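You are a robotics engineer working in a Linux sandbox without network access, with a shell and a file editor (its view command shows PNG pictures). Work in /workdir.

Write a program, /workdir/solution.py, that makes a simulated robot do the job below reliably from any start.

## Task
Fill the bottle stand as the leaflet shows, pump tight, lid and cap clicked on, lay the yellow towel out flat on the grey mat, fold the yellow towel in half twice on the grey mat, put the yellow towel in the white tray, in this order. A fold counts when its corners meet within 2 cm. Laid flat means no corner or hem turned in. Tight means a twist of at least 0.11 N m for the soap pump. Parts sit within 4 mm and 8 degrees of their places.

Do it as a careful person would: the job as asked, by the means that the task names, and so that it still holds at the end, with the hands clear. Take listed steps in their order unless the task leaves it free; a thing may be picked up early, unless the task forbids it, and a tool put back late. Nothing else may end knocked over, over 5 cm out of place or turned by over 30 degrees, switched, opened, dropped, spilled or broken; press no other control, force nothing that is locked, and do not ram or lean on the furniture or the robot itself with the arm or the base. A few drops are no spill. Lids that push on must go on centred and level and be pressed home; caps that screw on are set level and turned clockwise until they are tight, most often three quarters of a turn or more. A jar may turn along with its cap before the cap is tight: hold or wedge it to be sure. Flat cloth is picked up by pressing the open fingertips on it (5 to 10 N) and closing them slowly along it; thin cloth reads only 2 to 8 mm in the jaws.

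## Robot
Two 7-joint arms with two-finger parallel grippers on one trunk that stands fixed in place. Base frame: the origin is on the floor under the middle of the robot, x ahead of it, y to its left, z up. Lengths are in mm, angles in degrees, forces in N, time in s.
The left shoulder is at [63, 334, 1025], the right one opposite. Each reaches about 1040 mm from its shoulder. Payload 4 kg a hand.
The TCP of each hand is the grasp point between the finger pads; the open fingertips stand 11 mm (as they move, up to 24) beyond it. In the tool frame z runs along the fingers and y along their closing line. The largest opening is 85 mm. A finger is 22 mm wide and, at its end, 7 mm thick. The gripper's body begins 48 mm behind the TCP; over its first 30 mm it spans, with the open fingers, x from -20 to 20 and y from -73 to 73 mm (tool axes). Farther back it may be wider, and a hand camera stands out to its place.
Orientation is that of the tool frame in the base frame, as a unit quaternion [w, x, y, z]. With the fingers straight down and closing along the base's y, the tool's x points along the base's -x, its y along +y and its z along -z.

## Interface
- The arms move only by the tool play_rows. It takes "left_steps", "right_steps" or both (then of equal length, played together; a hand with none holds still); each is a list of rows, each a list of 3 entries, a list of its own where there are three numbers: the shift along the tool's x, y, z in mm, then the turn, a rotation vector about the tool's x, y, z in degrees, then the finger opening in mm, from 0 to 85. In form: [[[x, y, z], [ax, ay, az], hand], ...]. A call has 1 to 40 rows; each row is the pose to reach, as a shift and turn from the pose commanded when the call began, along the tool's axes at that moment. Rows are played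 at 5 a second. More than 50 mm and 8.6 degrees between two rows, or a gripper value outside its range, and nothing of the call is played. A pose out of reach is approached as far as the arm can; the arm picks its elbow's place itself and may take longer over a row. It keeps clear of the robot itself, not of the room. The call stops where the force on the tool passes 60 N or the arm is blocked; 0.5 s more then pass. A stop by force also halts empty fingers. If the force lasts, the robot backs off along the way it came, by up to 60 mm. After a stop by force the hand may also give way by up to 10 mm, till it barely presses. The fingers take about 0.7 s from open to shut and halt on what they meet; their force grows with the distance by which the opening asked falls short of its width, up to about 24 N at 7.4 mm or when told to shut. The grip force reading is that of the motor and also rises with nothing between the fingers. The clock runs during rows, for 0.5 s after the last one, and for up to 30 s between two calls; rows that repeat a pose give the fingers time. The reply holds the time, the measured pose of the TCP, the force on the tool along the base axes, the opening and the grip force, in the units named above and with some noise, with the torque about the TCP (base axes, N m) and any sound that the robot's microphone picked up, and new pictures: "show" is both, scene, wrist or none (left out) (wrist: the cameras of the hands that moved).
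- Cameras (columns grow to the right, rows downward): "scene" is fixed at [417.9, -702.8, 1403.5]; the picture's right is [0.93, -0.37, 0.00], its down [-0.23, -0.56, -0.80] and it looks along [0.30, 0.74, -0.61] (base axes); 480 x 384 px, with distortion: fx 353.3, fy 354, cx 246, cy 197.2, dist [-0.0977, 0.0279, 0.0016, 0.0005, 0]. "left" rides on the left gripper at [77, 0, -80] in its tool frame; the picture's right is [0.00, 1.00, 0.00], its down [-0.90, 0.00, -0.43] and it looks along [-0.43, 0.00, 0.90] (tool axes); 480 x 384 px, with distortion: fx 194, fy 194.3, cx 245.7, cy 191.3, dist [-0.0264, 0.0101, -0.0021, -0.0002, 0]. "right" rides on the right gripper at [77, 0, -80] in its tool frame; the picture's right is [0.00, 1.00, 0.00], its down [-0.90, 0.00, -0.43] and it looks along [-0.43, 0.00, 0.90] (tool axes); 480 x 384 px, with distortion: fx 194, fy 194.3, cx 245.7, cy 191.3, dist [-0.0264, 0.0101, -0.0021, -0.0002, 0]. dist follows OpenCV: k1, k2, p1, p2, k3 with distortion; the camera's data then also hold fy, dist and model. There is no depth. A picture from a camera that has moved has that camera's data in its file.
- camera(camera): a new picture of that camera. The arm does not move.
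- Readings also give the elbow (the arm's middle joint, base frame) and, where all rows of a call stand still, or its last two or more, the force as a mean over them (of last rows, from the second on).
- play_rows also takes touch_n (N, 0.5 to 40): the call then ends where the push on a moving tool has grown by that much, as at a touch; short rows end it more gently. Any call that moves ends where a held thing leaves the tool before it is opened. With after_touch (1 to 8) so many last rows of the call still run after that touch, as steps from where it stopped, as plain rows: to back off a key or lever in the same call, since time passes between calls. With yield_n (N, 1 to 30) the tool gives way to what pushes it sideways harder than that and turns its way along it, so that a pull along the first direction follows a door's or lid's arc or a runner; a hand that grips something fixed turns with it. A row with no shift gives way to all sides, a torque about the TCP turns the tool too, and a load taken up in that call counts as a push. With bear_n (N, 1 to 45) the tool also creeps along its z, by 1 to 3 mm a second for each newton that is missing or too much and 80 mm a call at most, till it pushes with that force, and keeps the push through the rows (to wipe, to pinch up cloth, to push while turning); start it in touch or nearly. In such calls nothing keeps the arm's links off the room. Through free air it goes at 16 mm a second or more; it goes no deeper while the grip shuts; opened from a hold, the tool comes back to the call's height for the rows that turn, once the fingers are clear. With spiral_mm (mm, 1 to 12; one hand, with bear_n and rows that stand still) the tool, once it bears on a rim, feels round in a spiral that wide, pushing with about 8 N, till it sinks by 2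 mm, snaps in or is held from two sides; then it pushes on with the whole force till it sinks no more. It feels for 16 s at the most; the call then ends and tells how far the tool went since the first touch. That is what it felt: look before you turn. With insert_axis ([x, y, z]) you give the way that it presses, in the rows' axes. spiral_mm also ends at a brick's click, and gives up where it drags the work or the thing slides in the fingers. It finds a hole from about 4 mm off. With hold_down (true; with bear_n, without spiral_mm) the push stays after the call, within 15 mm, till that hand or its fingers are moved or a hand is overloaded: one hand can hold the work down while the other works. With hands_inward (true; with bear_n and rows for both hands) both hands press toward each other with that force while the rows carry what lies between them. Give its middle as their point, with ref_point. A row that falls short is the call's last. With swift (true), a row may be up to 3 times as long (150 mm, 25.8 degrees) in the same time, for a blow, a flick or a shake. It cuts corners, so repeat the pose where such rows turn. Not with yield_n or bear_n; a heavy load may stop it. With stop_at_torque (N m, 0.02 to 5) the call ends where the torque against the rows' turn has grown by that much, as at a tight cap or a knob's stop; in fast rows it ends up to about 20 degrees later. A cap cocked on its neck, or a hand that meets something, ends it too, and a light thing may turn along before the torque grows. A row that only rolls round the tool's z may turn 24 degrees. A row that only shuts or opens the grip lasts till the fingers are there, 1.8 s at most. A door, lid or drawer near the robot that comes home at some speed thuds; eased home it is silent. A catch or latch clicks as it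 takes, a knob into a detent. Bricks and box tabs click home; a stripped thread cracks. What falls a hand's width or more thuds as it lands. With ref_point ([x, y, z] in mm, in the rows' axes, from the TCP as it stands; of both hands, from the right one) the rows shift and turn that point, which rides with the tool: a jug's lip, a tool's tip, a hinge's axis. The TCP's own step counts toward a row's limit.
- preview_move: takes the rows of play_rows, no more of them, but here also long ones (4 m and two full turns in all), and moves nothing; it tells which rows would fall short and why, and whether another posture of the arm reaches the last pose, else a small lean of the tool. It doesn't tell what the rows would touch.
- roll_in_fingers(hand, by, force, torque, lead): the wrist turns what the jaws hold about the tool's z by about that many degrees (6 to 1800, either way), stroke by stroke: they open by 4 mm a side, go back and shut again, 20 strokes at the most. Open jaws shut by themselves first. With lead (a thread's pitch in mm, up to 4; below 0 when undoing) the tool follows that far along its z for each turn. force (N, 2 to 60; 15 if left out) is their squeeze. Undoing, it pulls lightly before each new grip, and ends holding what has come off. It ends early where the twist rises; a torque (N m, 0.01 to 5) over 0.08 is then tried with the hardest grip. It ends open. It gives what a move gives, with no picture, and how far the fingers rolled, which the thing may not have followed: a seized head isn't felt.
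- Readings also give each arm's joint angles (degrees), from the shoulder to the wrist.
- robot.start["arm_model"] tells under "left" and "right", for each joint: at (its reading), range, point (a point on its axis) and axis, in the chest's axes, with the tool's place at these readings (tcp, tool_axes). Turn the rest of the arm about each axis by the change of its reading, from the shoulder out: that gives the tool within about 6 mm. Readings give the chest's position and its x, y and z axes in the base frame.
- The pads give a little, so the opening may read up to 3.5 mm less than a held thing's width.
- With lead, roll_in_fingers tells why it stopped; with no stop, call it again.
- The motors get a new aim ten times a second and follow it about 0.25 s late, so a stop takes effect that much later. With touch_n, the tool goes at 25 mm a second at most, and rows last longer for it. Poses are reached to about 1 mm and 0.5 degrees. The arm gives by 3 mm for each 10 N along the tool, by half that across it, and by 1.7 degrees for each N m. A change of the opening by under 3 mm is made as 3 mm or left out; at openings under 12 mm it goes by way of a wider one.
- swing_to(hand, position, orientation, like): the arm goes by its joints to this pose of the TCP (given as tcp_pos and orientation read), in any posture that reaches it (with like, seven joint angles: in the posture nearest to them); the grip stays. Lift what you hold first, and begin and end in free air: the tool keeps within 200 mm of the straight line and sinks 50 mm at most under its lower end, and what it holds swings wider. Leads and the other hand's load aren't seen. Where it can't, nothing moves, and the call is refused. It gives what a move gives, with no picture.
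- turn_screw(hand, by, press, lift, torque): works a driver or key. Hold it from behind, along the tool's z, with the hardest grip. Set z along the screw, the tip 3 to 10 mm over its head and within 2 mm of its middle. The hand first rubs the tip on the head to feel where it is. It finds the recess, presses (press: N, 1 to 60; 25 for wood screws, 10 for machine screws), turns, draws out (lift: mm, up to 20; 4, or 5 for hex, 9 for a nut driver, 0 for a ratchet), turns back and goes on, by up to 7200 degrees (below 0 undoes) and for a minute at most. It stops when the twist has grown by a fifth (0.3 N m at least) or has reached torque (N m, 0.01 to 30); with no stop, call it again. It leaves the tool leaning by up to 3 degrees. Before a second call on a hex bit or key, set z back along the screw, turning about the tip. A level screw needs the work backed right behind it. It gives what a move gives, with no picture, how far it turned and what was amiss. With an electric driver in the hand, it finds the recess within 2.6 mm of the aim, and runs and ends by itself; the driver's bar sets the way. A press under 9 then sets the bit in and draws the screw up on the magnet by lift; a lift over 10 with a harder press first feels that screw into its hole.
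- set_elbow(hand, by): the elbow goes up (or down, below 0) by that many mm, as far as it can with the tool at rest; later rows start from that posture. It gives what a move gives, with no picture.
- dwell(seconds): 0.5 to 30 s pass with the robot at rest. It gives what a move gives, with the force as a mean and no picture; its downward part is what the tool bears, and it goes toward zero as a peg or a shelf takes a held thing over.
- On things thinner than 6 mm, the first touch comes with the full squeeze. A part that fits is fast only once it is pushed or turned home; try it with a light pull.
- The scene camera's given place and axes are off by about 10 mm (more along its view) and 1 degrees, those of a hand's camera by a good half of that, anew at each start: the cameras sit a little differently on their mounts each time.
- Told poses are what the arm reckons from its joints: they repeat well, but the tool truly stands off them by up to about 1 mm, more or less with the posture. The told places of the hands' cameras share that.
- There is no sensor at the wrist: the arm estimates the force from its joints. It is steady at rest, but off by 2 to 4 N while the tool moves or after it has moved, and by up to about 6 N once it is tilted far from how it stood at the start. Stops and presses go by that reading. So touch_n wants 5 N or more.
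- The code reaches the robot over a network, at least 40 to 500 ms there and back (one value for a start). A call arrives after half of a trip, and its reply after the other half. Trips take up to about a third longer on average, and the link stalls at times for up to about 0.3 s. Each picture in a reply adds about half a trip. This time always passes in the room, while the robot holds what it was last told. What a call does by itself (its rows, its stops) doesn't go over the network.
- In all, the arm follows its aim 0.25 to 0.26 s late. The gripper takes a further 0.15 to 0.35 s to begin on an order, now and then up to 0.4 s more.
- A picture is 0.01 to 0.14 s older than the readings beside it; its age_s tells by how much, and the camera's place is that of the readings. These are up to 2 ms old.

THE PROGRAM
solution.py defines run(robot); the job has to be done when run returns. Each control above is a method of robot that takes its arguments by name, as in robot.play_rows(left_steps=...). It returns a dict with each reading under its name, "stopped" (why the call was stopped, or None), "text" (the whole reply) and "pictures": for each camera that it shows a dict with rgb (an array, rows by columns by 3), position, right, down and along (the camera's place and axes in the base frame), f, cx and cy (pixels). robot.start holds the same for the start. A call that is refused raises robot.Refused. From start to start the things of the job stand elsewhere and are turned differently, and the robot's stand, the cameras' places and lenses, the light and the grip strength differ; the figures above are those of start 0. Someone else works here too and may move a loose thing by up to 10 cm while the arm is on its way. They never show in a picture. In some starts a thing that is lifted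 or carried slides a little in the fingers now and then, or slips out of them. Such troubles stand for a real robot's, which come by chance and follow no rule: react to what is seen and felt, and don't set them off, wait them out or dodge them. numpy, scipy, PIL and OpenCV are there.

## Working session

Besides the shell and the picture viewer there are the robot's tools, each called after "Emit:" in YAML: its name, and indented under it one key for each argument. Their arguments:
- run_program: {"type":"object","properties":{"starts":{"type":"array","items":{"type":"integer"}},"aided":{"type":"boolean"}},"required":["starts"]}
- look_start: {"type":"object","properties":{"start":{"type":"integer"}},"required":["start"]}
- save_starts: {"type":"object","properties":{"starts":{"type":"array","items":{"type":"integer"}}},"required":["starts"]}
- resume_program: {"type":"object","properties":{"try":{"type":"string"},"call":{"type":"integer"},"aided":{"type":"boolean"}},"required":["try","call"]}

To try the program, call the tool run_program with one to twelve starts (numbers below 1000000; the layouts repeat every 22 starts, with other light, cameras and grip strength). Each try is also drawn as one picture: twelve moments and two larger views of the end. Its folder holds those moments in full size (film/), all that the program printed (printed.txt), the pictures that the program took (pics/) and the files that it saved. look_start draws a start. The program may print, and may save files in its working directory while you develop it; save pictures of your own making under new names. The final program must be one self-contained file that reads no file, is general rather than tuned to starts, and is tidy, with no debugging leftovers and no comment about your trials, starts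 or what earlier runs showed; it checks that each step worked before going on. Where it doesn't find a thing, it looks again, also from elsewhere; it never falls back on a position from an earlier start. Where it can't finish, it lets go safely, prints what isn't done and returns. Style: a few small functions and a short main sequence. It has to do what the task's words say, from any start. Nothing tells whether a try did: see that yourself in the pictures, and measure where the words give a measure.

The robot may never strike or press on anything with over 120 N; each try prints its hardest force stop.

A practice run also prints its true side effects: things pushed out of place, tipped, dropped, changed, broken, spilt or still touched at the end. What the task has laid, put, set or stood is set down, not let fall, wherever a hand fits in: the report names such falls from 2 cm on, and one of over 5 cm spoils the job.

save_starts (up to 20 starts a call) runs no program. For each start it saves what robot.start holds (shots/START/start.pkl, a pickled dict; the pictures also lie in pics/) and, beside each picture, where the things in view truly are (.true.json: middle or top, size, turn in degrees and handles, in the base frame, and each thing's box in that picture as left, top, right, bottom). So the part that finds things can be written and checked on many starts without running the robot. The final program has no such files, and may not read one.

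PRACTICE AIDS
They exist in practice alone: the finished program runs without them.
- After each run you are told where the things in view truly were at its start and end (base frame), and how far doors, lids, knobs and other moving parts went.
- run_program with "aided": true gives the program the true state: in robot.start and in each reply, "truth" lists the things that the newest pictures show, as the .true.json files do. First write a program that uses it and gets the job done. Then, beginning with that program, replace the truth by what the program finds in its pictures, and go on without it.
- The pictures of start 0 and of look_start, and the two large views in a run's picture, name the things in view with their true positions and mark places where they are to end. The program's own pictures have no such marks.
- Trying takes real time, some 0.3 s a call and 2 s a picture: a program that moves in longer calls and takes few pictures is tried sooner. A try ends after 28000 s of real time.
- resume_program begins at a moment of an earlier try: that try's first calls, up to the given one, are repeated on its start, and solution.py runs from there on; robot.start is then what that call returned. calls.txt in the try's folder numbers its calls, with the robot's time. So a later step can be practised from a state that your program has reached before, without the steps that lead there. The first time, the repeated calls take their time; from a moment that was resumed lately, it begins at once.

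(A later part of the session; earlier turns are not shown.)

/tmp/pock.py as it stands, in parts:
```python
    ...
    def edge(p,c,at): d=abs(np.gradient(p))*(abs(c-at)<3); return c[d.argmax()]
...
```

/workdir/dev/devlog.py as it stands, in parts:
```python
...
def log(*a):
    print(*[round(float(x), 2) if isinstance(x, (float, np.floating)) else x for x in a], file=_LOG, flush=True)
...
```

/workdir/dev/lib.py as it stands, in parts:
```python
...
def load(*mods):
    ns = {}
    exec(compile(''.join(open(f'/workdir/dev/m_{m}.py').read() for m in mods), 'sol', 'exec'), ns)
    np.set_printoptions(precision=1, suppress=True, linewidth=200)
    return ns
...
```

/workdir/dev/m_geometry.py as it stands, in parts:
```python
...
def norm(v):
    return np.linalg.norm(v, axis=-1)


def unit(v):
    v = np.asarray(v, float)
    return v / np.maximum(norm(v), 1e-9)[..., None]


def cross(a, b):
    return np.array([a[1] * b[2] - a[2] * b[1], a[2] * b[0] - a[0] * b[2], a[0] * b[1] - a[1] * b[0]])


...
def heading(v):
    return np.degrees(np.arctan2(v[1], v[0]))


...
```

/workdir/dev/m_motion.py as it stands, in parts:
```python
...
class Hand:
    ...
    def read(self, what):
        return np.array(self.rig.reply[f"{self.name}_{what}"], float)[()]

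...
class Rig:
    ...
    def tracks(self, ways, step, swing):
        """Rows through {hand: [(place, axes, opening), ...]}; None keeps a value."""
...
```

```bash
cd /workdir; python3 - <<'E'
import json,glob
rows=[]
for st in (0,8,3,18,14,16,5,21,2,7):
    for l in open(f'runs/021_start{st}/log.txt'):
        if l.startswith('F1 '):
            d=json.loads(l[3:]); rows.append((d['v'],st,d))
rows.sort(key=lambda r:(r[0],r[1]))
import numpy as np
for v,st,d in rows:
    b=np.array(d['before']);a=np.array(d['after'])
    s=f"{v} s{st} n{d['n']} hem{int(d['hem'])} L{b[:2,0].mean()-b[2:,0].mean():.0f} "
    for ph in ('carried','opened','after'):
        if ph in d:
            c=np.array(d[ph]); s+=f"| {ph[0]} "+' '.join(str((c[2+k]-c[k]).tolist()).replace(' ','') for k in (0,1))
    s+=f" fixmove {(a[:2]-b[:2])[:,:2].tolist()}".replace(', ',',')
    print(s)
E
```

```text
A s3 n119 hem0 L290 | c [-31,11,13] [-29,2,17]| o [-42,33,43] [-26,-4,37]| a [4,9,20] [1,1,18] fixmove [[1,0],[1,1]]
A s5 n223 hem0 L292 | c [-25,13,19] [-28,0,10]| o [-22,30,48] [-22,-3,22]| a [13,15,14] [2,-2,15] fixmove [[-1,-3],[5,2]]
A s18 n55 hem1 L308 | c [-27,11,16] [-42,4,13]| o [-20,27,45] [-37,1,33]| a [11,14,13] [1,12,12] fixmove [[-3,-3],[6,-1]]
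A s21 n55 hem1 L308 | c [-30,17,14] [-31,0,29]| o [-38,21,16] [-20,10,25]| a [6,19,12] [-12,14,8] fixmove [[0,-2],[-1,1]]
B s0 n70 hem0 L290 | c [-29,15,16] [-30,2,22]| o [8,17,14] [-8,6,26]| a [8,17,14] [1,8,13] fixmove [[1,1],[1,1]]
B s2 n152 hem0 L290 | c [-21,20,8] [-26,3,9]| o [19,19,11] [-8,-2,26]| a [19,19,12] [9,2,15] fixmove [[1,0],[0,4]]
B s14 n88 hem1 L310 | c [-24,14,5] [-37,6,15]| o [9,11,10] [-17,1,25]| a [9,11,10] [4,2,9] fixmove [[1,-1],[8,-1]]
C s0 n239 hem1 L311 | c [-21,28,4] [-35,2,-1]| o [-20,26,5] [-37,3,3]| a [11,30,19] [-7,0,15] fixmove [[2,-7],[11,1]]
C s7 n70 hem0 L288 | c [-32,11,5] [-31,5,0]| o [-2,11,15] [-5,7,11]| a [-1,12,14] [-3,7,10] fixmove [[9,3],[11,0]]
C s8 n88 hem1 L308 | c [-30,13,-3] [-34,3,6]| o [1,15,9] [-1,4,11]| a [2,15,9] [-1,4,11] fixmove [[10,2],[11,-1]]
C s16 n88 hem0 L290 | c [-21,18,5] [-33,8,2]| o [6,14,20] [-3,5,13]| a [11,17,17] [-2,5,11] fixmove [[2,6],[2,0]]
D s3 n70 hem0 L291 | c [-31,15,24] [-31,4,28]| o [9,16,13] [2,10,12]| a [9,16,13] [2,10,12] fixmove [[0,0],[0,0]]
D s5 n87 hem0 L290 | c [-23,12,26] [-27,-2,21]| o [-20,38,47] [11,1,14]| a [26,13,10] [11,1,14] fixmove [[-2,0],[1,0]]
D s7 n251 hem0 L285 | c [-31,16,42] [-19,-9,25]| o [-19,19,42] [24,-8,11]| a [9,5,3] [24,-8,11] fixmove [[-1,0],[10,15]]
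D s8 n201 hem0 L286 | c [-24,31,37] [-43,-7,41]| o [0,29,22] [-17,2,9]| a [0,29,21] [-17,2,9] fixmove [[-5,-5],[13,-2]]
D s16 n259 hem0 L292 | c [-30,17,33] [-21,-8,46]| o [13,7,10] [-8,-4,38]| a [13,7,10] [7,1,6] fixmove [[0,0],[-6,6]]
```

```bash
cd /workdir; python3 - <<'E'
import json,glob
import numpy as np
for tag in ('F2','F3'):
  rows=[]
  for st in (0,8,3,18,14,16,5,21,2,7):
    for l in open(f'runs/021_start{st}/log.txt'):
        if l.startswith(tag+' '):
            d=json.loads(l[3:]); rows.append((d['v'],st,d))
  rows.sort(key=lambda r:(r[0],r[1]))
  for v,st,d in rows:
    f=lambda c:str(c).replace(' ','')
    if tag=='F2':
        print(v,f's{st} n{d["n"]} spread',d['spread'],'before',f(d['before']),'\n     carried',f(d['carried']),'after',f(d['after']),'seen',f(d['seen']))
    else:
        b=np.array(d['before']);a=np.array(d['after'])
        print(v,f's{st} n{d["n"]}',d['spread'],f((b-b[0]).tolist()[1:]),'->',f((a-a[0]).tolist()[1:]),'off',d['off'],'top',d['top'],d['size'])
E
grep -A12 Traceback runs/021_start21/log.txt | tail -14
```

```text
A s5 n102 spread 31 before [[1,-9,4],[1,2,18],[-305,6,13],[-317,-21,3]] 
     carried [[0,-8,4],[0,4,16],[-27,-3,57],[-64,-33,30]] after [[0,-8,3],[0,5,11],[5,-3,16],[-3,-26,26]] seen [[6,2],[-3,-153],[-156,-145],[-158,0]]
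A s5 n266 spread 15 before [[2,0,6],[0,3,21],[-282,8,7],[-290,-5,3]] 
     carried [[2,0,6],[0,3,21],[-67,3,50],[-80,-13,36]] after [[2,0,5],[1,6,15],[-8,9,23],[-13,1,26]] seen [[-3,10],[9,-140],[-149,-153],[-152,-1]]
C s14 n103 spread 22 before [[-1,0,3],[2,4,12],[-282,5,19],[-294,-4,9]] 
     carried [[-3,2,3],[-1,5,9],[-23,-2,31],[-68,-20,23]] after [[-14,3,3],[-11,6,9],[-23,3,15],[-28,-8,21]] seen [[-15,1],[-10,-155],[-153,-159],[-165,-2]]
C s16 n292 spread 26 before [[-1,-3,3],[-1,3,9],[-303,3,7],[-310,-8,3]] 
     carried [[3,-3,3],[4,4,9],[-62,-4,38],[-60,-9,25]] after [[15,-7,3],[17,-1,9],[11,-5,21],[-7,-11,29]] seen [[13,0],[8,-146],[-151,-142],[-145,8]]
D s2 n169 spread 27 before [[-2,-1,6],[-1,9,21],[-296,6,20],[-314,-13,8]] 
     carried [[-2,-2,6],[-1,8,20],[-42,-3,66],[-58,-24,42]] after [[-2,-2,4],[0,11,11],[2,6,17],[-1,-17,23]] seen [[1,7],[-1,-142],[-154,-146],[-149,4]]
D s2 n294 spread 263 before [[-34,-31,21],[-15,-25,19],[-303,-23,5],[-307,-27,-1]] 
     carried [[-30,-31,20],[-12,-26,19],[-63,-6,42],[-271,-17,20]] after [[-21,-31,7],[-6,-29,7],[-15,-7,23],[-270,-16,21]] seen [[-6,6],[-3,-198],[-181,-171],[-233,-1]]
D s7 n119 spread 15 before [[-6,4,8],[1,1,18],[-291,-3,9],[-308,-2,3]] 
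     carried [[-5,3,8],[2,1,18],[-55,-8,67],[-66,-9,37]] after [[-4,3,6],[3,3,12],[9,-4,22],[-5,2,25]] seen [[10,6],[1,-139],[-151,-144],[-159,9]]
D s16 n105 spread 22 before [[-5,7,7],[0,7,18],[-297,1,20],[-312,-11,3]] 
     carried [[-4,7,7],[2,7,18],[-50,-5,59],[-56,-18,31]] after [[-3,7,5],[2,9,11],[-3,4,17],[-3,-14,24]] seen [[-1,7],[8,-144],[-152,-143],[-153,4]]
D s21 n86 spread 26 before [[-17,5,3],[-3,-5,11],[-287,7,9],[-304,-3,3]] 
     carried [[-13,4,3],[1,-7,11],[-42,7,49],[-79,-25,36]] after [[-13,4,3],[1,-7,8],[-18,10,15],[-23,5,34]] seen [[4,7],[-6,-152],[-158,-148],[-161,7]]
corner s5 n151 [42, 43] [[-22,8,8],[-23,-7,12],[-39,-17,22]] -> [[-16,-2,8],[-19,-15,17],[-37,-23,20]] off [1.0, 13.0] top 782.0 [157.0, 153.0, 133.0, 147.0]
deep s2 n182 [27, 29] [[2,12,7],[5,7,13],[1,-15,19]] -> [[10,-13,4],[-4,13,4],[-13,0,16]] off [-3.0, 23.0] top 787.0 [155.0, 139.0, 131.0, 147.0]
deep s5 n126 [22, 46] [[-16,15,5],[-11,8,11],[-17,-7,22]] -> [[42,9,5],[46,-6,9],[29,-16,31]] off [2.0, 33.0] top 796.0 [136.0, 159.0, 146.0, 142.0]
deep s14 n142 [48, 88] [[24,-6,4],[22,-29,12],[-23,-17,14]] -> [[4,30,0],[-13,37,7],[-59,65,0]] off [-18.0, 31.0] top 783.0 [138.0, 121.0, 150.0, 133.0]
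drag s5 n114 [31, 22] [[0,13,8],[6,5,13],[-2,-18,23]] -> [[-16,15,5],[-11,8,11],[-17,-7,22]] off [-13.0, 12.0] top 785.0 [141.0, 141.0, 143.0, 142.0]
drag s5 n278 [15, 22] [[0,6,10],[-9,9,18],[-15,2,21]] -> [[1,4,11],[-11,7,16],[-22,1,22]] off [-9.0, 22.0] top 783.0 [143.0, 138.0, 140.0, 146.0]
drag s7 n132 [15, 16] [[7,0,6],[13,-7,16],[-1,-1,19]] -> [[8,0,6],[14,-7,16],[-2,-1,19]] off [151.0, 439.0] top 784.0 [168.0, 148.0, 152.0, 153.0]
drag s16 n144 [32, 47] [[24,-14,0],[7,-12,22],[-7,-22,24]] -> [[2,-15,3],[-29,0,10],[-44,-4,19]] off [-13.0, 23.0] top 791.0 [145.0, 123.0, 148.0, 152.0]
edge s2 n221 [35, 41] [[12,-4,12],[-5,7,-1],[-23,-11,7]] -> [[31,-1,-5],[-1,8,21],[-10,-8,15]] off [2.0, -33.0] top 802.0 [173.0, 151.0, 206.0, 186.0]
edge s7 n157 [17, 79] [[8,-1,6],[12,-7,16],[-4,-1,19]] -> [[-4,-32,-13],[15,-78,-23],[4,-73,-15]] off [45.0, -6.0] top 792.0 [145.0, 171.0, 133.0, 188.0]
edge s16 n157 [47, 48] [[2,-15,3],[-29,0,10],[-44,-4,19]] -> [[3,-15,3],[-30,-3,10],[-45,-9,19]] off [-99.0, -471.0] top 791.0 [145.0, 122.0, 146.0, 125.0]
hang s2 n195 [29, 47] [[10,-13,4],[-4,13,4],[-13,0,16]] -> [[46,-11,0],[42,3,24],[29,-12,29]] off [20.0, 15.0] top 801.0 [166.0, 141.0, 158.0, 159.0]
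hang s14 n116 [22, 34] [[3,4,6],[-9,1,12],[-14,-10,18]] -> [[12,10,5],[-2,6,13],[-21,16,16]] off [6.0, 12.0] top 787.0 [144.0, 139.0, 145.0, 145.0]
hang s16 n131 [23, 32] [[13,-15,2],[-3,-6,7],[-10,-15,14]] -> [[24,-14,0],[7,-12,22],[-7,-22,24]] off [22.0, 22.0] top 800.0 [162.0, 141.0, 151.0, 155.0]
pin s5 n138 [46, 42] [[42,9,5],[46,-6,9],[29,-16,31]] -> [[-22,8,8],[-23,-7,12],[-39,-17,22]] off [-5.0, 1.0] top 784.0 [145.0, 146.0, 137.0, 138.0]
wipe s2 n208 [47, 35] [[46,-11,0],[42,3,24],[29,-12,29]] -> [[12,-4,12],[-5,7,-1],[-23,-11,7]] off [-23.0, 26.0] top 799.0 [153.0, 131.0, 153.0, 128.0]
wipe s7 n143 [16, 17] [[8,0,6],[14,-7,16],[-2,-1,19]] -> [[8,-1,6],[12,-7,16],[-4,-1,19]] off [76.0, 1.0] top 784.0 [169.0, 149.0, 151.0, 150.0]
wipe s14 n129 [34, 48] [[12,10,5],[-2,6,13],[-21,16,16]] -> [[24,-6,4],[22,-29,12],[-23,-17,14]] off [20.0, 15.0] top 777.0 [180.0, 181.0, 171.0, 156.0]
wipe s16 n118 [22, 23] [[5,1,6],[0,-3,12],[0,-21,19]] -> [[13,-15,2],[-3,-6,7],[-10,-15,14]] off [6.0, 11.0] top 787.0 [147.0, 138.0, 135.0, 135.0]
Traceback (most recent call last):
  File "solution.py", line 1703, in run
    try: job(robot, rig)
         ~~~^^^^^^^^^^^^
  File "solution.py", line 1804, in job
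    towel_trials(robot, rig, Laundry(rig, mat, [B.stand]), choose, 560)
    ~~~~~~~~~~~~^^^^^^^^^^^^^^^^^^^^^^^^^^^^^^^^^^^^^^^^^^^^^^^^^^^^^^^
  File "solution.py", line 1776, in towel_trials
    quarter = W.see(14, 280).bounds(want); s0, c2 = spread(c2), tc(robot)
              ~~~~~^^^^^^^^^
  File "solution.py", line 1370, in see
    self.cloth = Cloth(self.views(self.where, above), frame(self.mat.p + height * UP, heading(self.mat.R[:, 0])), self.tray)
                       ~~~~~~~~~~^^^^^^^^^^^^^^^^^^^
```

```bash
cd /workdir; cat tools/zoom.py; ls runs/021_start7/v | tr '\n' ' ' | cut -c1-900; echo; which gcc cc clang g++; python3 -c "import mujoco" ; python3 -c "import numba"; nproc; python3 - <<'E'
import pickle
d=pickle.load(open('/workdir/runs/021_start7/v/119_right.pkl','rb')) if __import__('os').path.exists('/workdir/runs/021_start7/v/119_right.pkl') else pickle.load(open('/workdir/runs/021_start7/v/119_left.pkl','rb'))
print([t for t in d['truth'] if 'towel' in t['name']])
E
```

```text
import sys,pickle,cv2,numpy as np
# zoom.py out cols half size RUN start:pic ...   crops round the towel's true centre
out,cols,half,size,run=sys.argv[1],int(sys.argv[2]),float(sys.argv[3]),int(sys.argv[4]),sys.argv[5]
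import glob
tiles=[]
for a in sys.argv[6:]:
    s,n=a.split(':'); f=glob.glob(f'runs/{run}_start{s}/v/{int(n):03d}_*.pkl')[0]
    d=pickle.load(open(f,'rb')); p=d['pic']; t=[t for t in d['truth'] if 'towel' in t['name']]
    c=np.array(t[0]['centre'] if t else (715,90,750.)); A=np.array([p[k] for k in ('right','down','along')])
    l=A@(c-np.array(p['position'])); px=np.array([p['cx'],p['cy']])+p['f']*l[:2]/l[2]; h=half/l[2]*p['f']
    M=np.array([[size/2/h,0,size/2-px[0]*size/2/h],[0,size/2/h,size*0.375-px[1]*size/2/h]])
    im=cv2.warpAffine(np.ascontiguousarray(p['rgb'][...,::-1]),M,(size,size*3//4),flags=cv2.INTER_CUBIC)
    cv2.putText(im,a,(4,14),0,0.5,(0,0,255),1); tiles.append(im)
while len(tiles)%cols: tiles.append(np.zeros_like(tiles[0]))
cv2.imwrite(out,np.vstack([np.hstack(tiles[i:i+cols]) for i in range(0,len(tiles),cols)]))
004_right.pkl 006_right.pkl 008_right.pkl 010_right.pkl 012_right.pkl 018_left.pkl 020_left.pkl 022_left.pkl 024_left.pkl 026_left.pkl 032_right.pkl 034_right.pkl 036_right.pkl 038_right.pkl 040_right.pkl 049_left.pkl 051_left.pkl 055_right.pkl 060_scene.pkl 062_scene.pkl 064_scene.pkl 068_left.pkl 070_left.pkl 073_right.pkl 077_scene.pkl 078_scene.pkl 080_scene.pkl 084_left.pkl 086_left.pkl 089_right.pkl 093_scene.pkl 094_scene.pkl 096_scene.pkl 100_left.pkl 102_left.pkl 105_right.pkl 109_scene.pkl 111_scene.pkl 113_scene.pkl 117_left.pkl 119_left.pkl 122_right.pkl 130_left.pkl 132_left.pkl 134_left.pkl 141_left.pkl 143_left.pkl 145_left.pkl 155_right.pkl 157_right.pkl 159_right.pkl 161_right.pkl 163_right.pkl 170_right.pkl 172_right.pkl 174_right.pkl 181_right.pkl 183_right.pkl 185_right.pkl 194_left.pkl 196_left.pkl 200_left.pkl 212_left.pkl 214_left.pkl 218_right.pkl 230_left.pkl 232

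2
[{'name': 'yellow towel', 'centre': [772.0, 154.0, 756.0], 'corners': [[848.0, 72.0, 750.0], [840.0, 234.0, 756.0], [697.0, 228.0, 750.0], [700.0, 74.0, 751.0]], 'top_z': 786.0, 'own_corners': [[833.0, 240.0, 766.0], [840.0, 226.0, 769.0], [841.0, 227.0, 750.0], [840.0, 234.0, 756.0]], 'lies_open': 0.26}]which: no gcc in (/usr/local/sbin:/usr/local/bin:/usr/sbin:/usr/bin:/sbin:/bin)
which: no cc in (/usr/local/sbin:/usr/local/bin:/usr/sbin:/usr/bin:/sbin:/bin)
which: no clang in (/usr/local/sbin:/usr/local/bin:/usr/sbin:/usr/bin:/sbin:/bin)
which: no g++ in (/usr/local/sbin:/usr/local/bin:/usr/sbin:/usr/bin:/sbin:/bin)
Traceback (most recent call last):
  File "<string>", line 1, in <module>
    import numba
ModuleNotFoundError: No module named 'numba'
```

```bash
cd /workdir; python3 -c "import mujoco; print(mujoco.__version__)"; python3 tools/zoom.py viz/z.png 4 130 400 021 7:117 7:119 16:103 16:105 14:101 14:103 5:100 5:102 5:264 5:266 2:167 2:169
```

```text
3.10.0
```

View /workdir/viz/z.png

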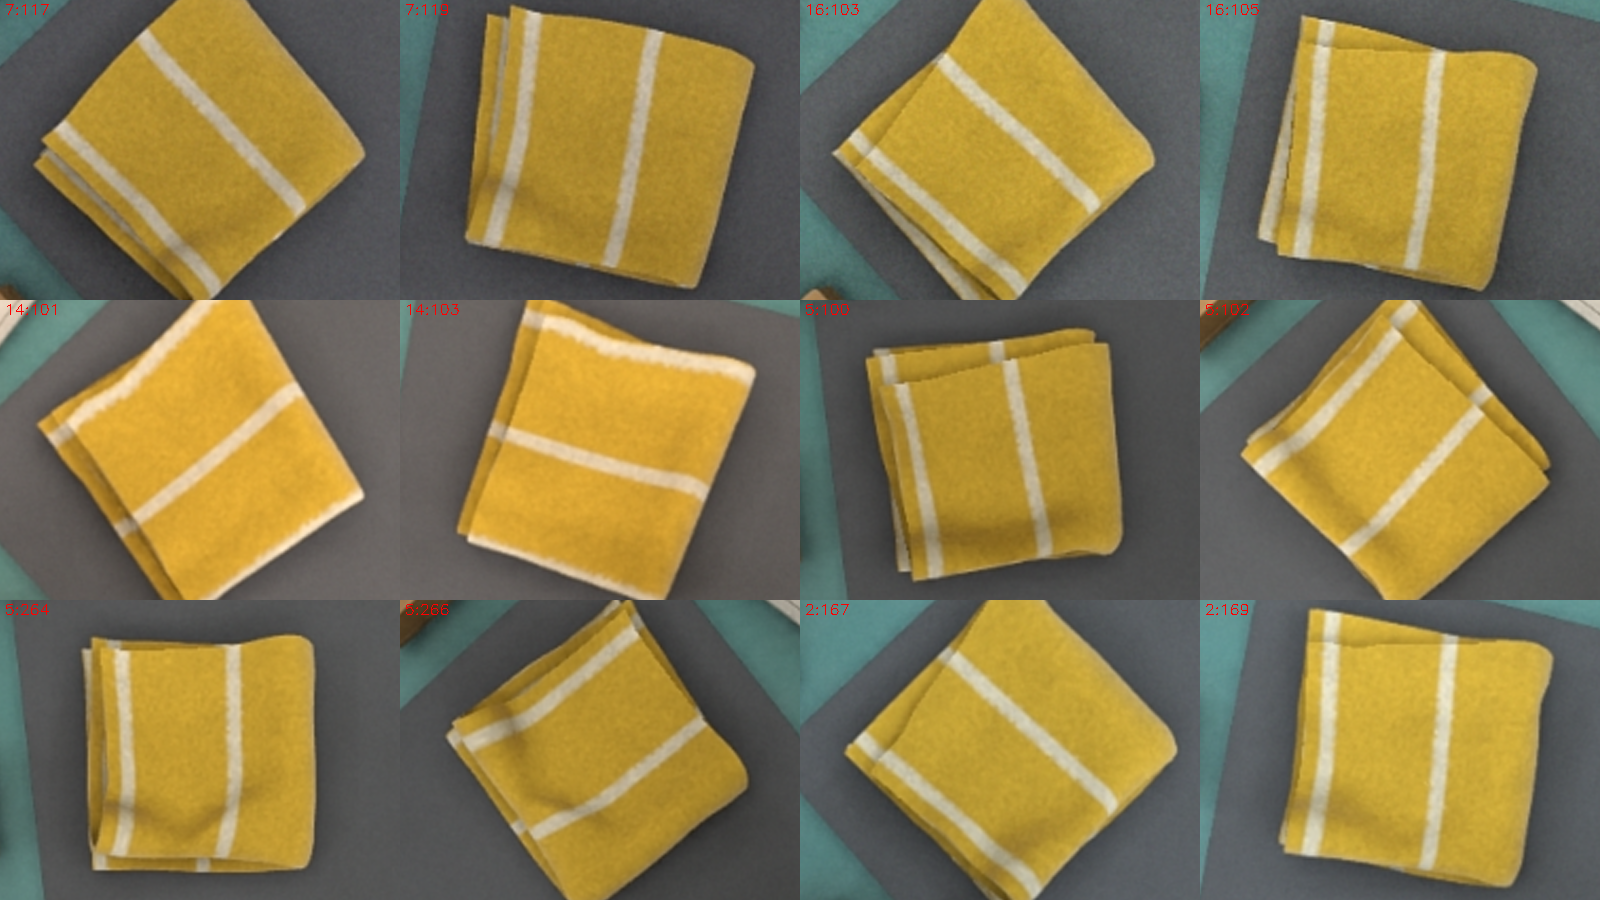

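```bash
cd /workdir
python3 - <<'E'
import pickle,glob,json,numpy as np
# top_z after fold 1 / fold 2 and phase data
for st in (0,8,3,14,16,5,21,2,7):
    for l in open(f'runs/021_start{st}/log.txt'):
        if l[:3] in ('F1 ','F2 '):
            d=json.loads(l[3:]); f=glob.glob(f'runs/021_start{st}/v/{d["n"]:03d}_*.pkl')[0]
            t=[t for t in pickle.load(open(f,'rb'))['truth'] if 'towel' in t['name']][0]
            c=np.array(t['corners']); 
            b=np.array(d['before']);p=np.array(d['pinched'])
            print(l[:2],st,d['v'],d.get('ids',''),'top',t['top_z']-744,'size',np.linalg.norm((c-np.roll(c,1,0))[:,:2],axis=1).round()[:2],'pinched',str(np.c_[(p-b)[2:,:2],p[2:,2]].tolist()).replace(' ',''))
E
grep -E "HELD" runs/021_start14/log.txt | head -12; grep -B6 -A1 -m3 "^PINCH" runs/021_start0/log.txt | cut -c1-230 | tail -9
```

```text
F1 0 B [0, 3] top 23.0 size [134. 319.] pinched [[33,-1,13],[33,1,20]]
F1 0 C [2, 3] top 37.0 size [144. 293.] pinched [[36,5,14],[32,0,15]]
F1 8 C [1, 0] top 19.0 size [297. 156.] pinched [[32,0,15],[35,2,15]]
F1 8 D [2, 1] top 38.0 size [314. 146.] pinched [[34,13,27],[34,-8,31]]
F1 3 D [0, 3] top 21.0 size [135. 322.] pinched [[31,1,14],[32,2,16]]
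F1 3 A [0, 3] top 24.0 size [137. 312.] pinched [[30,5,13],[35,0,16]]
F1 14 B [1, 0] top 19.0 size [296. 157.] pinched [[34,1,17],[34,1,15]]
F2 14 C  top 33.0 size [149. 158.] pinched [[23,-2,45],[15,-11,15]]
F1 16 C [0, 3] top 20.0 size [133. 313.] pinched [[35,2,14],[34,1,17]]
F2 16 D  top 36.0 size [145. 155.] pinched [[22,-1,38],[28,-5,10]]
F1 16 D [3, 0] top 21.0 size [145. 304.] pinched [[36,11,23],[34,-7,34]]
F2 16 C  top 53.0 size [145. 160.] pinched [[14,-4,23],[26,-1,6]]
F1 5 D [0, 3] top 20.0 size [159. 306.] pinched [[33,3,14],[34,1,16]]
F2 5 A  top 42.0 size [140. 157.] pinched [[20,1,34],[17,-9,9]]
F1 5 A [0, 3] top 21.0 size [132. 309.] pinched [[36,4,18],[34,-1,16]]
F2 5 A  top 45.0 size [153. 146.] pinched [[8,-8,33],[4,-15,8]]
F1 21 A [2, 3] top 18.0 size [148. 295.] pinched [[30,7,13],[33,-6,28]]
F2 21 D  top 52.0 size [154. 146.] pinched [[13,-2,29],[12,-13,11]]
F1 2 B [0, 3] top 21.0 size [151. 295.] pinched [[34,6,13],[33,-1,15]]
F2 2 D  top 43.0 size [142. 150.] pinched [[18,2,30],[25,-6,12]]
F2 2 D  top 44.0 size [187. 255.] pinched [[27,0,14],[12,0,-1]]
F1 7 C [0, 3] top 20.0 size [142. 316.] pinched [[34,0,14],[35,2,17]]
F2 7 D  top 42.0 size [148. 162.] pinched [[20,-3,42],[19,-10,15]]
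F1 7 D [3, 0] top 18.0 size [144. 305.] pinched [[37,8,31],[34,1,15]]
HELD {'right': (3.7, [0.4, 1.3, 3.6])}
HELD {'left': (4.4, [-0.6, 2.8, -0.6]), 'right': (4.1, [2.4, 0.4, -1.3])}
HELD {'left': (4.4, [-0.8, -0.6, -1.8]), 'right': (4.1, [1.3, 1.7, 7.3])}
HELD {'left': (4.1, [-0.8, 1.2, -0.6]), 'right': (4.4, [0.8, 0.6, -0.5])}
HELD {'left': (6.8, [-0.6, 1.6, 1.1])}
HELD {'left': (7.5, [-0.9, 0.5, 2.6])}
HELD {'right': (7.1, [0.1, 2.2, 4.7])}
HELD {'right': (7.1, [1.6, -0.1, 1.5])}
HELD {'right': (12.9, [1.8, 2.1, 16.1])}
HELD {'right': (4.1, [1.0, 1.0, -0.5]), 'left': (2.7, [0.9, 1.4, -0.3])}
HELD {'right': (4.1, [0.7, 0.2, 1.6]), 'left': (2.7, [-0.6, 0.5, 2.3])}
HELD {'left': (2.7, [-1.6, -3.6, -0.8]), 'right': (4.1, [2.6, 3.9, -2.0])}
--
#71 t=146.2 rt=279 play_rows {'swift': True} | l n=17 p=[817.7, 112.0, 819.6] w=44.3 gf=0.3 F=[-0.1, -0.7, -1.0] Tz=0.09 q=[12, 74, -38, 26, 45, 71, 147]
#72 t=None rt=280 camera {'camera': 'left'}
STILL 499 0.14
#73 t=147.7 rt=282 play_rows {} | l n=3 p=[818.2, 110.2, 784.5] w=44.3 gf=0.1 F=[0.1, 0.0, -1.3] Tz=0.05 q=[12, 76, -37, 28, 46, 68, 146]
#74 t=150.4 rt=291 play_rows {'bear_n': 5, 'insert_axis': [0.28, -0.0, 0.96]} | l n=5 p=[819.8, 109.5, 776.5] w=10.8 gf=23.4 F=[-1.8, -0.7, 5.2] Tz=0.02 q=[12, 77, -37, 27, 46, 67, 145]
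#75 t=151.6 rt=295 play_rows {} | l n=3 p=[817.9, 110.6, 787.0] w=10.8 gf=23.6 F=[-0.6, -1.4, -1.1] Tz=-0.13 q=[12, 76, -37, 27, 45, 68, 146]
PINCH {'left': 10.8}
#76 t=153.8 rt=299 play_rows {} | l n=5 p=[818.3, 110.3, 787.4] w=44.6 gf=0.1 F=[0.2, -0.6, -1.1] Tz=0.05 q=[12, 76, -37, 28, 45, 68, 146]
```

```bash
cd /workdir; python3 - <<'E'
import pickle,glob,numpy as np
out=[]
for f in sorted(glob.glob('runs/0[01]*_start*/v/*_[lr]*.pkl')):
    if not 8<=int(f[5:8])<=12: continue
    d=pickle.load(open(f,'rb')); s=d.get('state',{}); c=d['cam']
    w=s.get(c+'_width'); 
    if w is not None and 2<w<9: out.append((f,w,s[c+'_tcp_pos'][2]))
print(len(out)); 
for o in out[::max(1,len(out)//14)]: print(o)
E
cat tools/vm.py
```

```text
188
('runs/008_start1/v/015_left.pkl', 7.2, 775.0)
('runs/009_start0/v/050_right.pkl', 4.3, 796.4)
('runs/009_start1/v/048_left.pkl', 3.6, 796.1)
('runs/009_start13/v/081_left.pkl', 4.1, 793.7)
('runs/009_start14/v/080_right.pkl', 5.1, 787.2)
('runs/009_start15/v/091_left.pkl', 3.6, 789.4)
('runs/009_start17/v/091_left.pkl', 7.2, 791.9)
('runs/009_start19/v/115_left.pkl', 3.5, 792.0)
('runs/009_start20/v/129_left.pkl', 4.1, 796.1)
('runs/009_start3/v/144_right.pkl', 3.8, 797.3)
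('runs/009_start7/v/136_right.pkl', 4.9, 795.5)
('runs/009_start9/v/038_left.pkl', 5.5, 797.5)
('runs/010_start19/v/040_right.pkl', 6.6, 795.2)
('runs/011_start32/v/028_left.pkl', 4.4, 776.4)
('runs/012_start10/v/054_left.pkl', 7.3, 834.3)
import sys,cv2,numpy as np,pickle,glob
# usage: vm.py out cols scale files(.pkl)...
out,cols,sc=sys.argv[1],int(sys.argv[2]),float(sys.argv[3]); ims=[]
for f in sys.argv[4:]:
    if f.endswith('.pkl'): im=np.ascontiguousarray(pickle.load(open(f,'rb'))['pic']['rgb'][...,::-1])
    else: im=cv2.imread(f)
    im=cv2.resize(im,None,fx=sc,fy=sc,interpolation=cv2.INTER_CUBIC if sc>1 else cv2.INTER_AREA)
    p=f.split('/'); cv2.putText(im,(p[1].split('start')[-1]+':' if p[0]=='runs' else '')+p[-1][:-4],(3,12),0,0.45,(0,255,255),1)
    ims.append(im)
H=max(i.shape[0] for i in ims); W=max(i.shape[1] for i in ims)
ims=[cv2.copyMakeBorder(i,0,H-i.shape[0],0,W-i.shape[1],0) for i in ims]
while len(ims)%cols: ims.append(np.zeros_like(ims[0]))
cv2.imwrite(out,np.vstack([np.hstack(ims[r:r+cols]) for r in range(0,len(ims),cols)]))
```

```bash
cd /workdir; python3 - <<'E'
import pickle,glob,numpy as np,cv2
out=[]
for f in sorted(glob.glob('runs/01[012]_start*/v/*_[lr]*.pkl')):
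    d=pickle.load(open(f,'rb')); s=d.get('state',{}); c=d['cam']
    w=s.get(c+'_width'); 
    if w is not None and 2<w<9 and s[c+'_tcp_pos'][2]<800: out.append((f,w,d))
ims=[]
for f,w,d in out[::max(1,len(out)//8)][:8]:
    im=np.ascontiguousarray(d['pic']['rgb'][170:320,146:346,::-1]); im=cv2.resize(im,None,fx=2,fy=2,interpolation=cv2.INTER_CUBIC)
    cv2.putText(im,f[5:-4]+f' {w}',(3,12),0,0.45,(0,0,255),1); ims.append(im)
cv2.imwrite('viz/z.png',np.vstack([np.hstack(ims[:4]),np.hstack(ims[4:8])]))
E
```

```text
(no output)
```

View /workdir/viz/z.png

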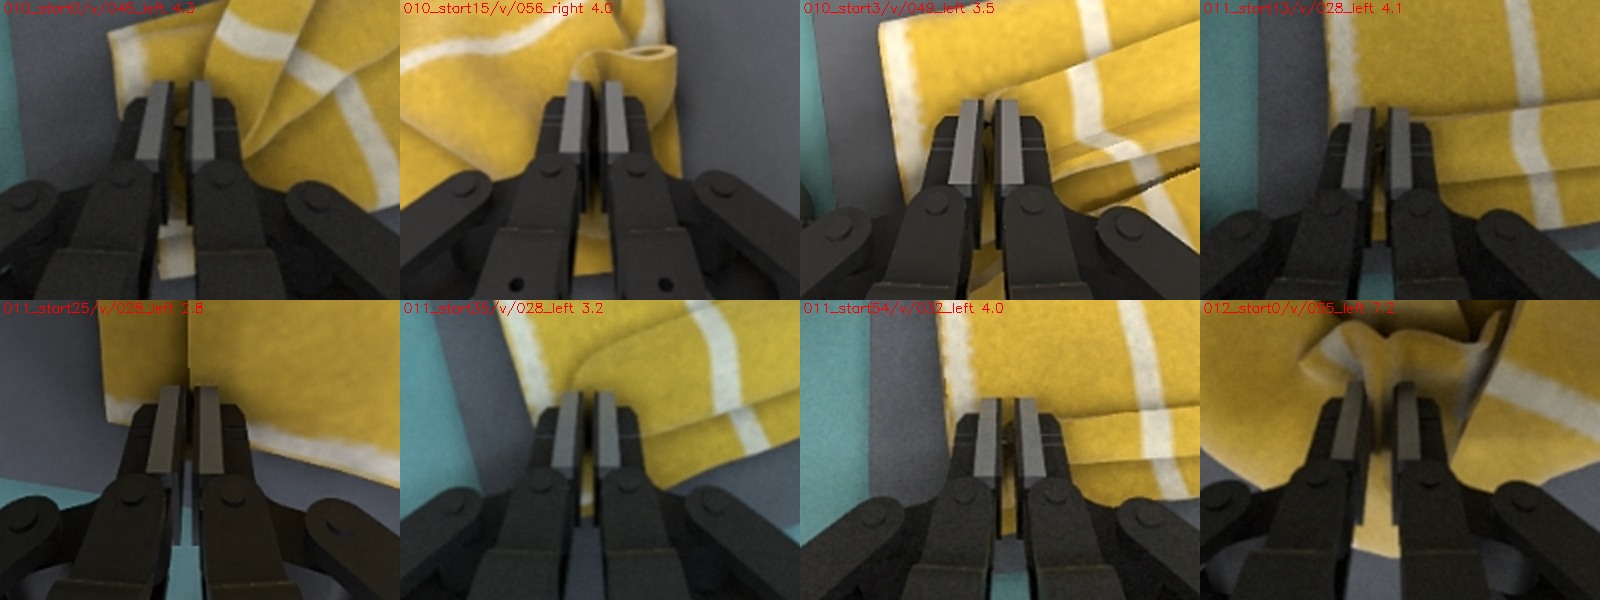

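```bash
mkdir -p /workdir/sur && cd /workdir/sur && cat > sim.py <<'E'
"""Own rough model of towel + two grippers, to compare handling ideas (mm, degrees; z=0 is the mat's top)."""
import numpy as np, mujoco, cv2, time, copy
from scipy.spatial.transform import Rotation, Slerp
np.set_printoptions(precision=0, suppress=True, linewidth=200)
UP = np.array([0, 0, 1.]); norm = lambda v: np.linalg.norm(v, axis=-1); unit = lambda v: np.asarray(v) / norm(v)
turn = lambda v: Rotation.from_rotvec(np.radians(v)).as_matrix()
toward = lambda a: np.array([np.cos(np.radians(a)), np.sin(np.radians(a)), 0]); heading = lambda v: np.degrees(np.arctan2(v[1], v[0]))
lean = lambda az, t: turn(-t * toward(az + 90))
def aim(az, tilt=0): return lean(az, tilt) @ np.array([toward(az), toward(az - 90), -UP]).T
V = lambda *a: np.array(a, float)
tip = lambda w: np.sqrt(57.15 ** 2 - (w / 2 - 5.5) ** 2) - 56.9
def xml(N=13, young=3e4, mu=0.6, mass=0.05, mat=0.8, pad=1.2, dt=0.002, damp=0.0005, size=(292, 312), tray=(0, -340), ref=0.004):
    hands = acts = eqs = ''
    for k in range(2):
        hands += f'''<body name="h{k}" gravcomp="1"><inertial pos="0 0 0" mass="2" diaginertia=".01 .01 .01"/>
          {''.join(f'<joint name="h{k}{a}" type="slide" axis="{v}" damping="200"/>' for a, v in zip('xyz', ('1 0 0', '0 1 0', '0 0 1')))}
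          <joint name="h{k}r" type="ball" stiffness="0" damping="2"/>
          {''.join(f'<body gravcomp="1"><joint name="f{k}{i}" type="slide" axis="0 {s} 0" damping="60" armature="0.3" range="0 0.0425"/><geom class="pad" pos="0 {s*0.0035} -0.019" size="0.011 0.0035 0.019"/><geom class="pad" pos="0 {s*0.0085} -0.033" size="0.011 0.0045 0.018"/></body>' for i, s in enumerate((1, -1)))}
          </body>'''
        eqs += f'<joint joint1="f{k}0" joint2="f{k}1" solref="0.004 1"/>'
    walls = ''.join(f'<geom type="box" pos="{tray[0]/1e3+x} {tray[1]/1e3+y} 0.0085" size="{a} {b} 0.0125" friction="{mat}"/>' for x, y, a, b in ((.113, 0, .002, .115), (-.113, 0, .002, .115), (0, .113, .115, .002), (0, -.113, .115, .002)))
    return f'''<mujoco><option timestep="{dt}" integrator="implicitfast" solver="CG" iterations="40" tolerance="1e-6" cone="elliptic" impratio="5" jacobian="sparse"/><size memory="100M"/>
    <default><geom solref="{ref} 1"/><default class="pad"><geom type="box" mass="0.05" friction="{pad}" contype="2" conaffinity="1"/></default></default>
    <worldbody><geom type="plane" size="2 2 1" pos="0 0 0" friction="{mat}"/>{walls}{hands}
    <flexcomp name="towel" type="grid" count="{N} {N} 1" spacing="{size[0]/1e3/(N-1)} {size[1]/1e3/(N-1)} 0.01" dim="2" radius="0.003" mass="{mass}" pos="0 0 0.003">
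      <edge equality="true" solref="{ref} 1"/><contact selfcollide="auto" internal="false" condim="3" friction="{mu}" solref="{ref} 1"/>
      <elasticity young="{young}" poisson="0" thickness="0.002" elastic2d="bend" damping="{damp}"/></flexcomp>
    </worldbody><equality>{eqs}</equality></mujoco>'''
class Sim:
    def __init__(s, **kw):
        s.N = kw.get('N', 13); s.m = mujoco.MjModel.from_xml_string(xml(**kw)); s.d = mujoco.MjData(s.m); s.dt = s.m.opt.timestep
        s.m.dof_damping[16:] = 0.002 * kw.get('mass', 0.05) / 0.05 * 100 / s.N ** 2 / 4
        s.p = [V(0, 500, 300), V(0, -600, 300)]; s.R = [aim(0), aim(0)]; s.w = [44., 44.]; s.shots = []
        for k in range(2): s.place(k, s.p[k], s.R[k], 44)
        s.tri = s.m.flex_elem.reshape(-1, 3)
    def place(s, k, p, R, w):
        s.p[k], s.R[k], s.w[k] = np.array(p, float), R, w
        s.d.qpos[9 * k:9 * k + 9] = [*((s.p[k] + tip(w) * R[:, 2]) / 1e3), *np.roll(Rotation.from_matrix(R).as_quat(), 1), w / 2e3, w / 2e3]; s.d.qvel[8 * k:8 * k + 8] = 0
        mujoco.mj_forward(s.m, s.d)
    def away(s):
        for k in range(2): s.place(k, V(0, 600 - 1300 * k, 300), aim(0), 44)
    def save(s): return s.d.qpos.copy(), s.d.qvel.copy(), copy.deepcopy((s.p, s.R, s.w))
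    def load(s, st): s.d.qpos[:], s.d.qvel[:] = st[:2]; s.p, s.R, s.w = copy.deepcopy(st[2]); mujoco.mj_forward(s.m, s.d)
    def verts(s): return s.d.flexvert_xpos.reshape(s.N, s.N, 3) * 1e3
    def corners(s): v = s.verts(); return np.array([v[0, 0], v[-1, 0], v[-1, -1], v[0, -1]])
    def width(s, k): return s.d.qpos[9 * k + 7:9 * k + 9].sum() * 1e3
    def at(s, k): return s.d.qpos[9 * k:9 * k + 3] * 1e3 - tip(s.width(k)) * s.R[k][:, 2]
    def play(s, tracks, bear=None, rest=0.5, dt=0.2):
        """tracks {k: [(tip place, axes, opening)]}, one row in dt seconds."""
        n = len(next(iter(tracks.values()))); sub = round(0.01 / s.dt); sink = [0., 0.]; d = s.d
        for row in range(n + round(rest / dt)):
            goal = [tracks[k][min(row, n - 1)] if k in tracks else (s.p[k], s.R[k], None) for k in range(2)]
            spin = [Rotation.from_matrix(s.R[k].T @ goal[k][1]).as_rotvec() for k in range(2)]; ticks = round(dt / 0.01)
            for i in range(ticks):
                f = (i + 1) / ticks
                for k in range(2):
                    R = s.R[k] @ Rotation.from_rotvec(spin[k] * f).as_matrix() if spin[k].any() else s.R[k]
                    was = s.w[k]
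                    if goal[k][2] is not None: s.w[k] += np.clip(goal[k][2] - s.w[k], -1.2, 1.2)
                    q = d.qpos[9 * k:9 * k + 9]; w = (q[7] + q[8]) * 1e3
                    p = s.p[k] + (goal[k][0] - s.p[k]) * f - sink[k] * UP + tip(w) * R[:, 2]
                    F = (p - q[:3] * 1e3) * (6.6, 6.6, 3.3)
                    if bear and k in tracks: sink[k] += 0.01 * min(np.clip(2 * (bear + F[2]), -30, 16), 0 if s.w[k] < was else 99)
                    Rm = np.zeros(9); mujoco.mju_quat2Mat(Rm, q[3:7]); E = Rm.reshape(3, 3).T @ R
                    g = -np.clip((w - s.w[k] + (7.4 if s.w[k] < 0.01 else 0)) * 24 / 7.4, -24, 24)
                    d.qfrc_applied[8 * k:8 * k + 8] = [*F, *(15 * V(E[2, 1] - E[1, 2], E[0, 2] - E[2, 0], E[1, 0] - E[0, 1])), g, g]
                mujoco.mj_step(s.m, d, sub)
            for k in range(2): s.p[k], s.R[k] = np.array(goal[k][0], float), goal[k][1]
        for k in tracks: s.p[k] = s.at(k) if bear else s.p[k]
    def follow(s, ways, step=28., swing=7., **kw):
        tr = {k: [(s.p[k], s.R[k], None)] for k in ways}
        for goals in zip(*ways.values()):
            goals = [(tr[k][-1][0] if g[0] is None else g[0], tr[k][-1][1] if g[1] is None else g[1], g[2]) for k, g in zip(ways, goals)]
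            rv = [Rotation.from_matrix(tr[k][-1][1].T @ g[1]).as_rotvec() for k, g in zip(ways, goals)]
            n = max(1, *(int(np.ceil(max(norm(g[0] - tr[k][-1][0]) / step, np.degrees(norm(r)) / swing))) for k, g, r in zip(ways, goals, rv)))
            for k, g, r in zip(ways, goals, rv):
                p0, R0, _ = tr[k][-1]; tr[k] += [(p0 + (g[0] - p0) * i / n, R0 @ Rotation.from_rotvec(r * i / n).as_matrix(), g[2]) for i in range(1, n + 1)]
        s.play({k: t[1:] for k, t in tr.items()}, **kw)
    def wait(s, t): s.play({0: [(s.p[0], s.R[0], None)]}, rest=t - 0.2)
    def shot(s, tag='', mid=None, half=130, size=300, views=((0, 89.9), (-90, 0), (0, 0)), into=None):
        v = s.verts().reshape(-1, 3); mid = (v.min(0) + v.max(0)) / 2 if mid is None else mid; ims = []
        polys = [(v[t], (40, 190, 230), (20, 150, 190)) for t in s.tri]
        for g in range(s.m.ngeom):
            if s.m.geom_type[g] == 6:
                X = s.d.geom_xmat[g].reshape(3, 3) * s.m.geom_size[g] * 1e3; c = s.d.geom_xpos[g] * 1e3
                for a in range(3):
                    for sg in (1, -1): polys.append((np.array([c + sg * X[:, a] + i * X[:, (a + 1) % 3] + j * X[:, (a + 2) % 3] for i, j in ((1, 1), (1, -1), (-1, -1), (-1, 1))]), None, None))
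        for az, el in views:
            along = toward(az) * np.cos(np.radians(el)) - UP * np.sin(np.radians(el)); right = toward(az - 90); A = np.array([right, np.cross(along, right), along]); H = size if el > 20 else size // 2
            im = np.full((H, size, 3), 235, np.uint8); P = lambda q: ((((q - mid) @ A.T)[:, :2] * size / 2 / half + (size / 2, H / 2)) * 8).astype(np.int32)
            for q, c1, c2 in sorted(polys, key=lambda t: -t[0].mean(0) @ along):
                if c1:
                    nrm = unit(np.cross(q[1] - q[0], q[2] - q[0])); cv2.fillPoly(im, [P(q)], (np.array(c1 if nrm @ along < 0 else (120, 220, 160)) * (0.55 + 0.45 * abs(nrm[2]))).tolist(), shift=3)
                cv2.polylines(im, [P(q)], True, (30, 110, 140) if c1 else (60, 0, 0), 1, cv2.LINE_AA, shift=3)
            for c, col in zip(P(s.corners()), ((0, 0, 255), (255, 0, 0), (0, 140, 0), (255, 0, 255))): cv2.circle(im, tuple(c.tolist()), 24, col, -1, shift=3)
            ims.append(im)
        im = np.vstack(ims); cv2.putText(im, tag, (3, 14), 0, 0.45, (0, 0, 0), 1); s.shots.append(im)
    def sheet(s, out='/workdir/viz/s.png', cols=5):
        t = s.shots + [s.shots[0] * 0] * (-len(s.shots) % cols); cv2.imwrite(out, np.vstack([np.hstack(t[i:i + cols]) for i in range(0, len(t), cols)])); s.shots = []
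def tips_at(point, R, w=0): return point + 9 * np.clip(8 * R[2, 0], -1, 1) * R[:, 0] + abs(R[2, 1]) * w / 2 * UP
def pinch(s, pinches, force=8, height=3):
    """pinches {k: (point, R, opening, sweep)}"""
    for k, (p, R, w, _) in pinches.items(): s.place(k, tips_at(p + (height + 22) * UP, R, w), R, w)
    s.follow({k: [(tips_at(p + height * UP, R, w), R, w)] for k, (p, R, w, _) in pinches.items()}, step=15, rest=0.2)
    for k in pinches: s.p[k] = s.at(k)
    shut = [0, 0, 0, 0, 0.22, 0.44, 0.66, 1, 1, 1]
    s.play({k: [(s.p[k] + a * sw, R, w * (1 - a)) for a in shut] for k, (p, R, w, sw) in pinches.items()}, bear=force, rest=0.2)
    s.play({k: [(s.p[k] + z * UP, s.R[k], 0) for z in (8, 16)] for k in pinches}, rest=0.4)
    return np.array([s.width(k) for k in pinches])
def across(point, inward, side=90, w=44, slant=0): return point - w / 2 * inward, lean(heading(inward), slant) @ aim(heading(inward) + side), w, w / 2 * inward
def arc(a, b, apex): return [a + (b - a) * f + r * apex * UP for f, r in ((0.1, 0.5), (0.35, 1), (0.6, 1), (0.88, 0.5), (1, 0))]
def release(s, ks, w, away=0 * UP):
    s.play({k: [(s.p[k] + abs(s.R[k][2, 1]) * w / 2 * UP, s.R[k], w)] * 3 for k in ks})
    s.follow({k: [(s.p[k] + a * away + z * UP, None, None) for a, z in ((15, 2), (35, 7), (45, 35), (45, 80))] for k in ks}, step=40, rest=0.2); s.away(); s.wait(0.6)
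X, Y = V(1, 0, 0), V(0, 1, 0)
flat = lambda p: p * V(1, 1, 0)
def fold1(s, d1=34, k1=6, side1=16, apex1=90, end1=16, open1=44, retreat1=0, shear=0, stretch=0, show=False):
    """Lays the -x edge on the +x edge."""
    a, d, c, b = flat(s.corners()); ends = ((a + side1 * Y, d + side1 * Y - stretch * Y), (b - side1 * Y, c - side1 * Y + stretch * Y))
    w = pinch(s, {k: across(p + d1 * X, X) for k, (p, q) in enumerate(ends)}); pc = s.corners()
    if show: s.shot(f'pinched {w}', half=170)
    s.follow({k: [(p, None, 0) for p in arc(p + d1 * X, q + shear * Y + end1 * UP - (d1 - k1) * X, apex1)] for k, (p, q) in enumerate(ends)}); cc = s.corners()
    if show: s.shot('carried', half=170)
    release(s, (0, 1), open1, retreat1 * X); e = s.corners()
    if show: s.shot('after', half=170)
    return dict(w=w, pinched=(pc[[0, 3]] - [a, b]), carried=cc[[0, 3]] - cc[[1, 2]], after=e[[0, 3]] - e[[1, 2]], top=s.verts()[..., 2].max() + 3)
def fmt(d): return ' '.join(f'{k} ' + str(np.round(v).astype(int).tolist()).replace(' ', '') for k, v in d.items())
E
cat > t1.py <<'E'
from sim import *
import sys
for N,young in ((10,3e4),(13,3e4),(13,1e4)):
    s=Sim(N=N,young=young); t=time.time(); s.wait(0.4)
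    r=fold1(s,show=True); print(N,young,fmt(r),'sim',round(s.d.time,1),'real',round(time.time()-t,1),flush=True)
    if N==10: shots=s.shots
    else: shots+=s.shots
s.shots=shots; s.sheet(cols=5)
E
timeout 550 python3 t1.py
```

```text
10 30000.0 w [-2,-2] pinched [[-7,2,3],[2,-19,14]] carried [[-56,-8,6],[-60,-26,32]] after [[-35,3,6],[-33,2,6]] top 18 sim 9.8 real 5.5
13 30000.0 w [-2,-2] pinched [[25,-9,46],[20,-8,28]] carried [[-46,5,42],[-33,-23,25]] after [[-65,-10,22],[-20,-75,6]] top 63 sim 9.8 real 8.0
13 10000.0 w [-2,-2] pinched [[25,3,31],[11,-7,6]] carried [[-10,0,9],[-69,-7,12]] after [[42,-16,0],[-20,-78,12]] top 30 sim 9.8 real 8.5
```

```bash
cd /workdir/sur && python3 - <<'E'
import re
t=open('sim.py').read()
t=t.replace("ref=0.004):","ref=0.004, imp='0.97 0.995 0.002', solver='CG', its=60, cone='elliptic'):")
t=t.replace('solver="CG" iterations="40"','solver="{solver}" iterations="{its}"').replace('cone="elliptic"','cone="{cone}"')
t=t.replace('<geom solref="{ref} 1"/>','<geom solref="{ref} 1" solimp="{imp}"/>').replace('friction="{mu}" solref="{ref} 1"/>','friction="{mu}" solref="{ref} 1" solimp="{imp}"/>').replace('<edge equality="true" solref="{ref} 1"/>','<edge equality="true" solref="{ref} 1" solimp="{eimp}"/>').replace("solver='CG',","eimp='0.95 0.99 0.001', solver='CG',")
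open('sim.py','w').write(t)
E
cat > t1.py <<'E'
from sim import *
import sys
from multiprocessing import Pool
def go(kw):
    s=Sim(**kw); t=time.time(); s.wait(0.4)
    r=fold1(s,show=True); print(kw,fmt(r),'real',round(time.time()-t,1),flush=True); return s.shots
shots=sum(Pool(2).map(go,eval(sys.argv[1]),1),[])
s=Sim(N=3); s.shots=shots; s.sheet(cols=6)
E
timeout 550 python3 t1.py "[dict(N=10),dict(N=13),dict(N=10,solver='Newton',its=20),dict(N=10,cone='pyramidal',its=100)]"
```

```text
{'N': 10} w [-2,-2] pinched [[3,7,3],[27,-2,38]] carried [[-96,31,6],[-115,16,33]] after [[-94,35,6],[-117,32,6]] top 55 real 6.4
{'N': 13} w [-2,-2] pinched [[16,-13,51],[140,-155,16]] carried [[23,-4,30],[33,-148,52]] after [[130,53,60],[20,-139,0]] top 91 real 10.4
{'N': 10, 'cone': 'pyramidal', 'its': 100} w [-2,-2] pinched [[3,7,3],[39,-32,38]] carried [[-111,-18,6],[-30,-32,6]] after [[-110,-17,6],[-31,-31,6]] top 38 real 8.7
{'N': 10, 'solver': 'Newton', 'its': 20} w [3,-2] pinched [[34,5,49],[43,-36,25]] carried [[-38,-9,37],[4,-24,30]] after [[-105,-13,19],[-6,-94,12]] top 84 real 50.8
```

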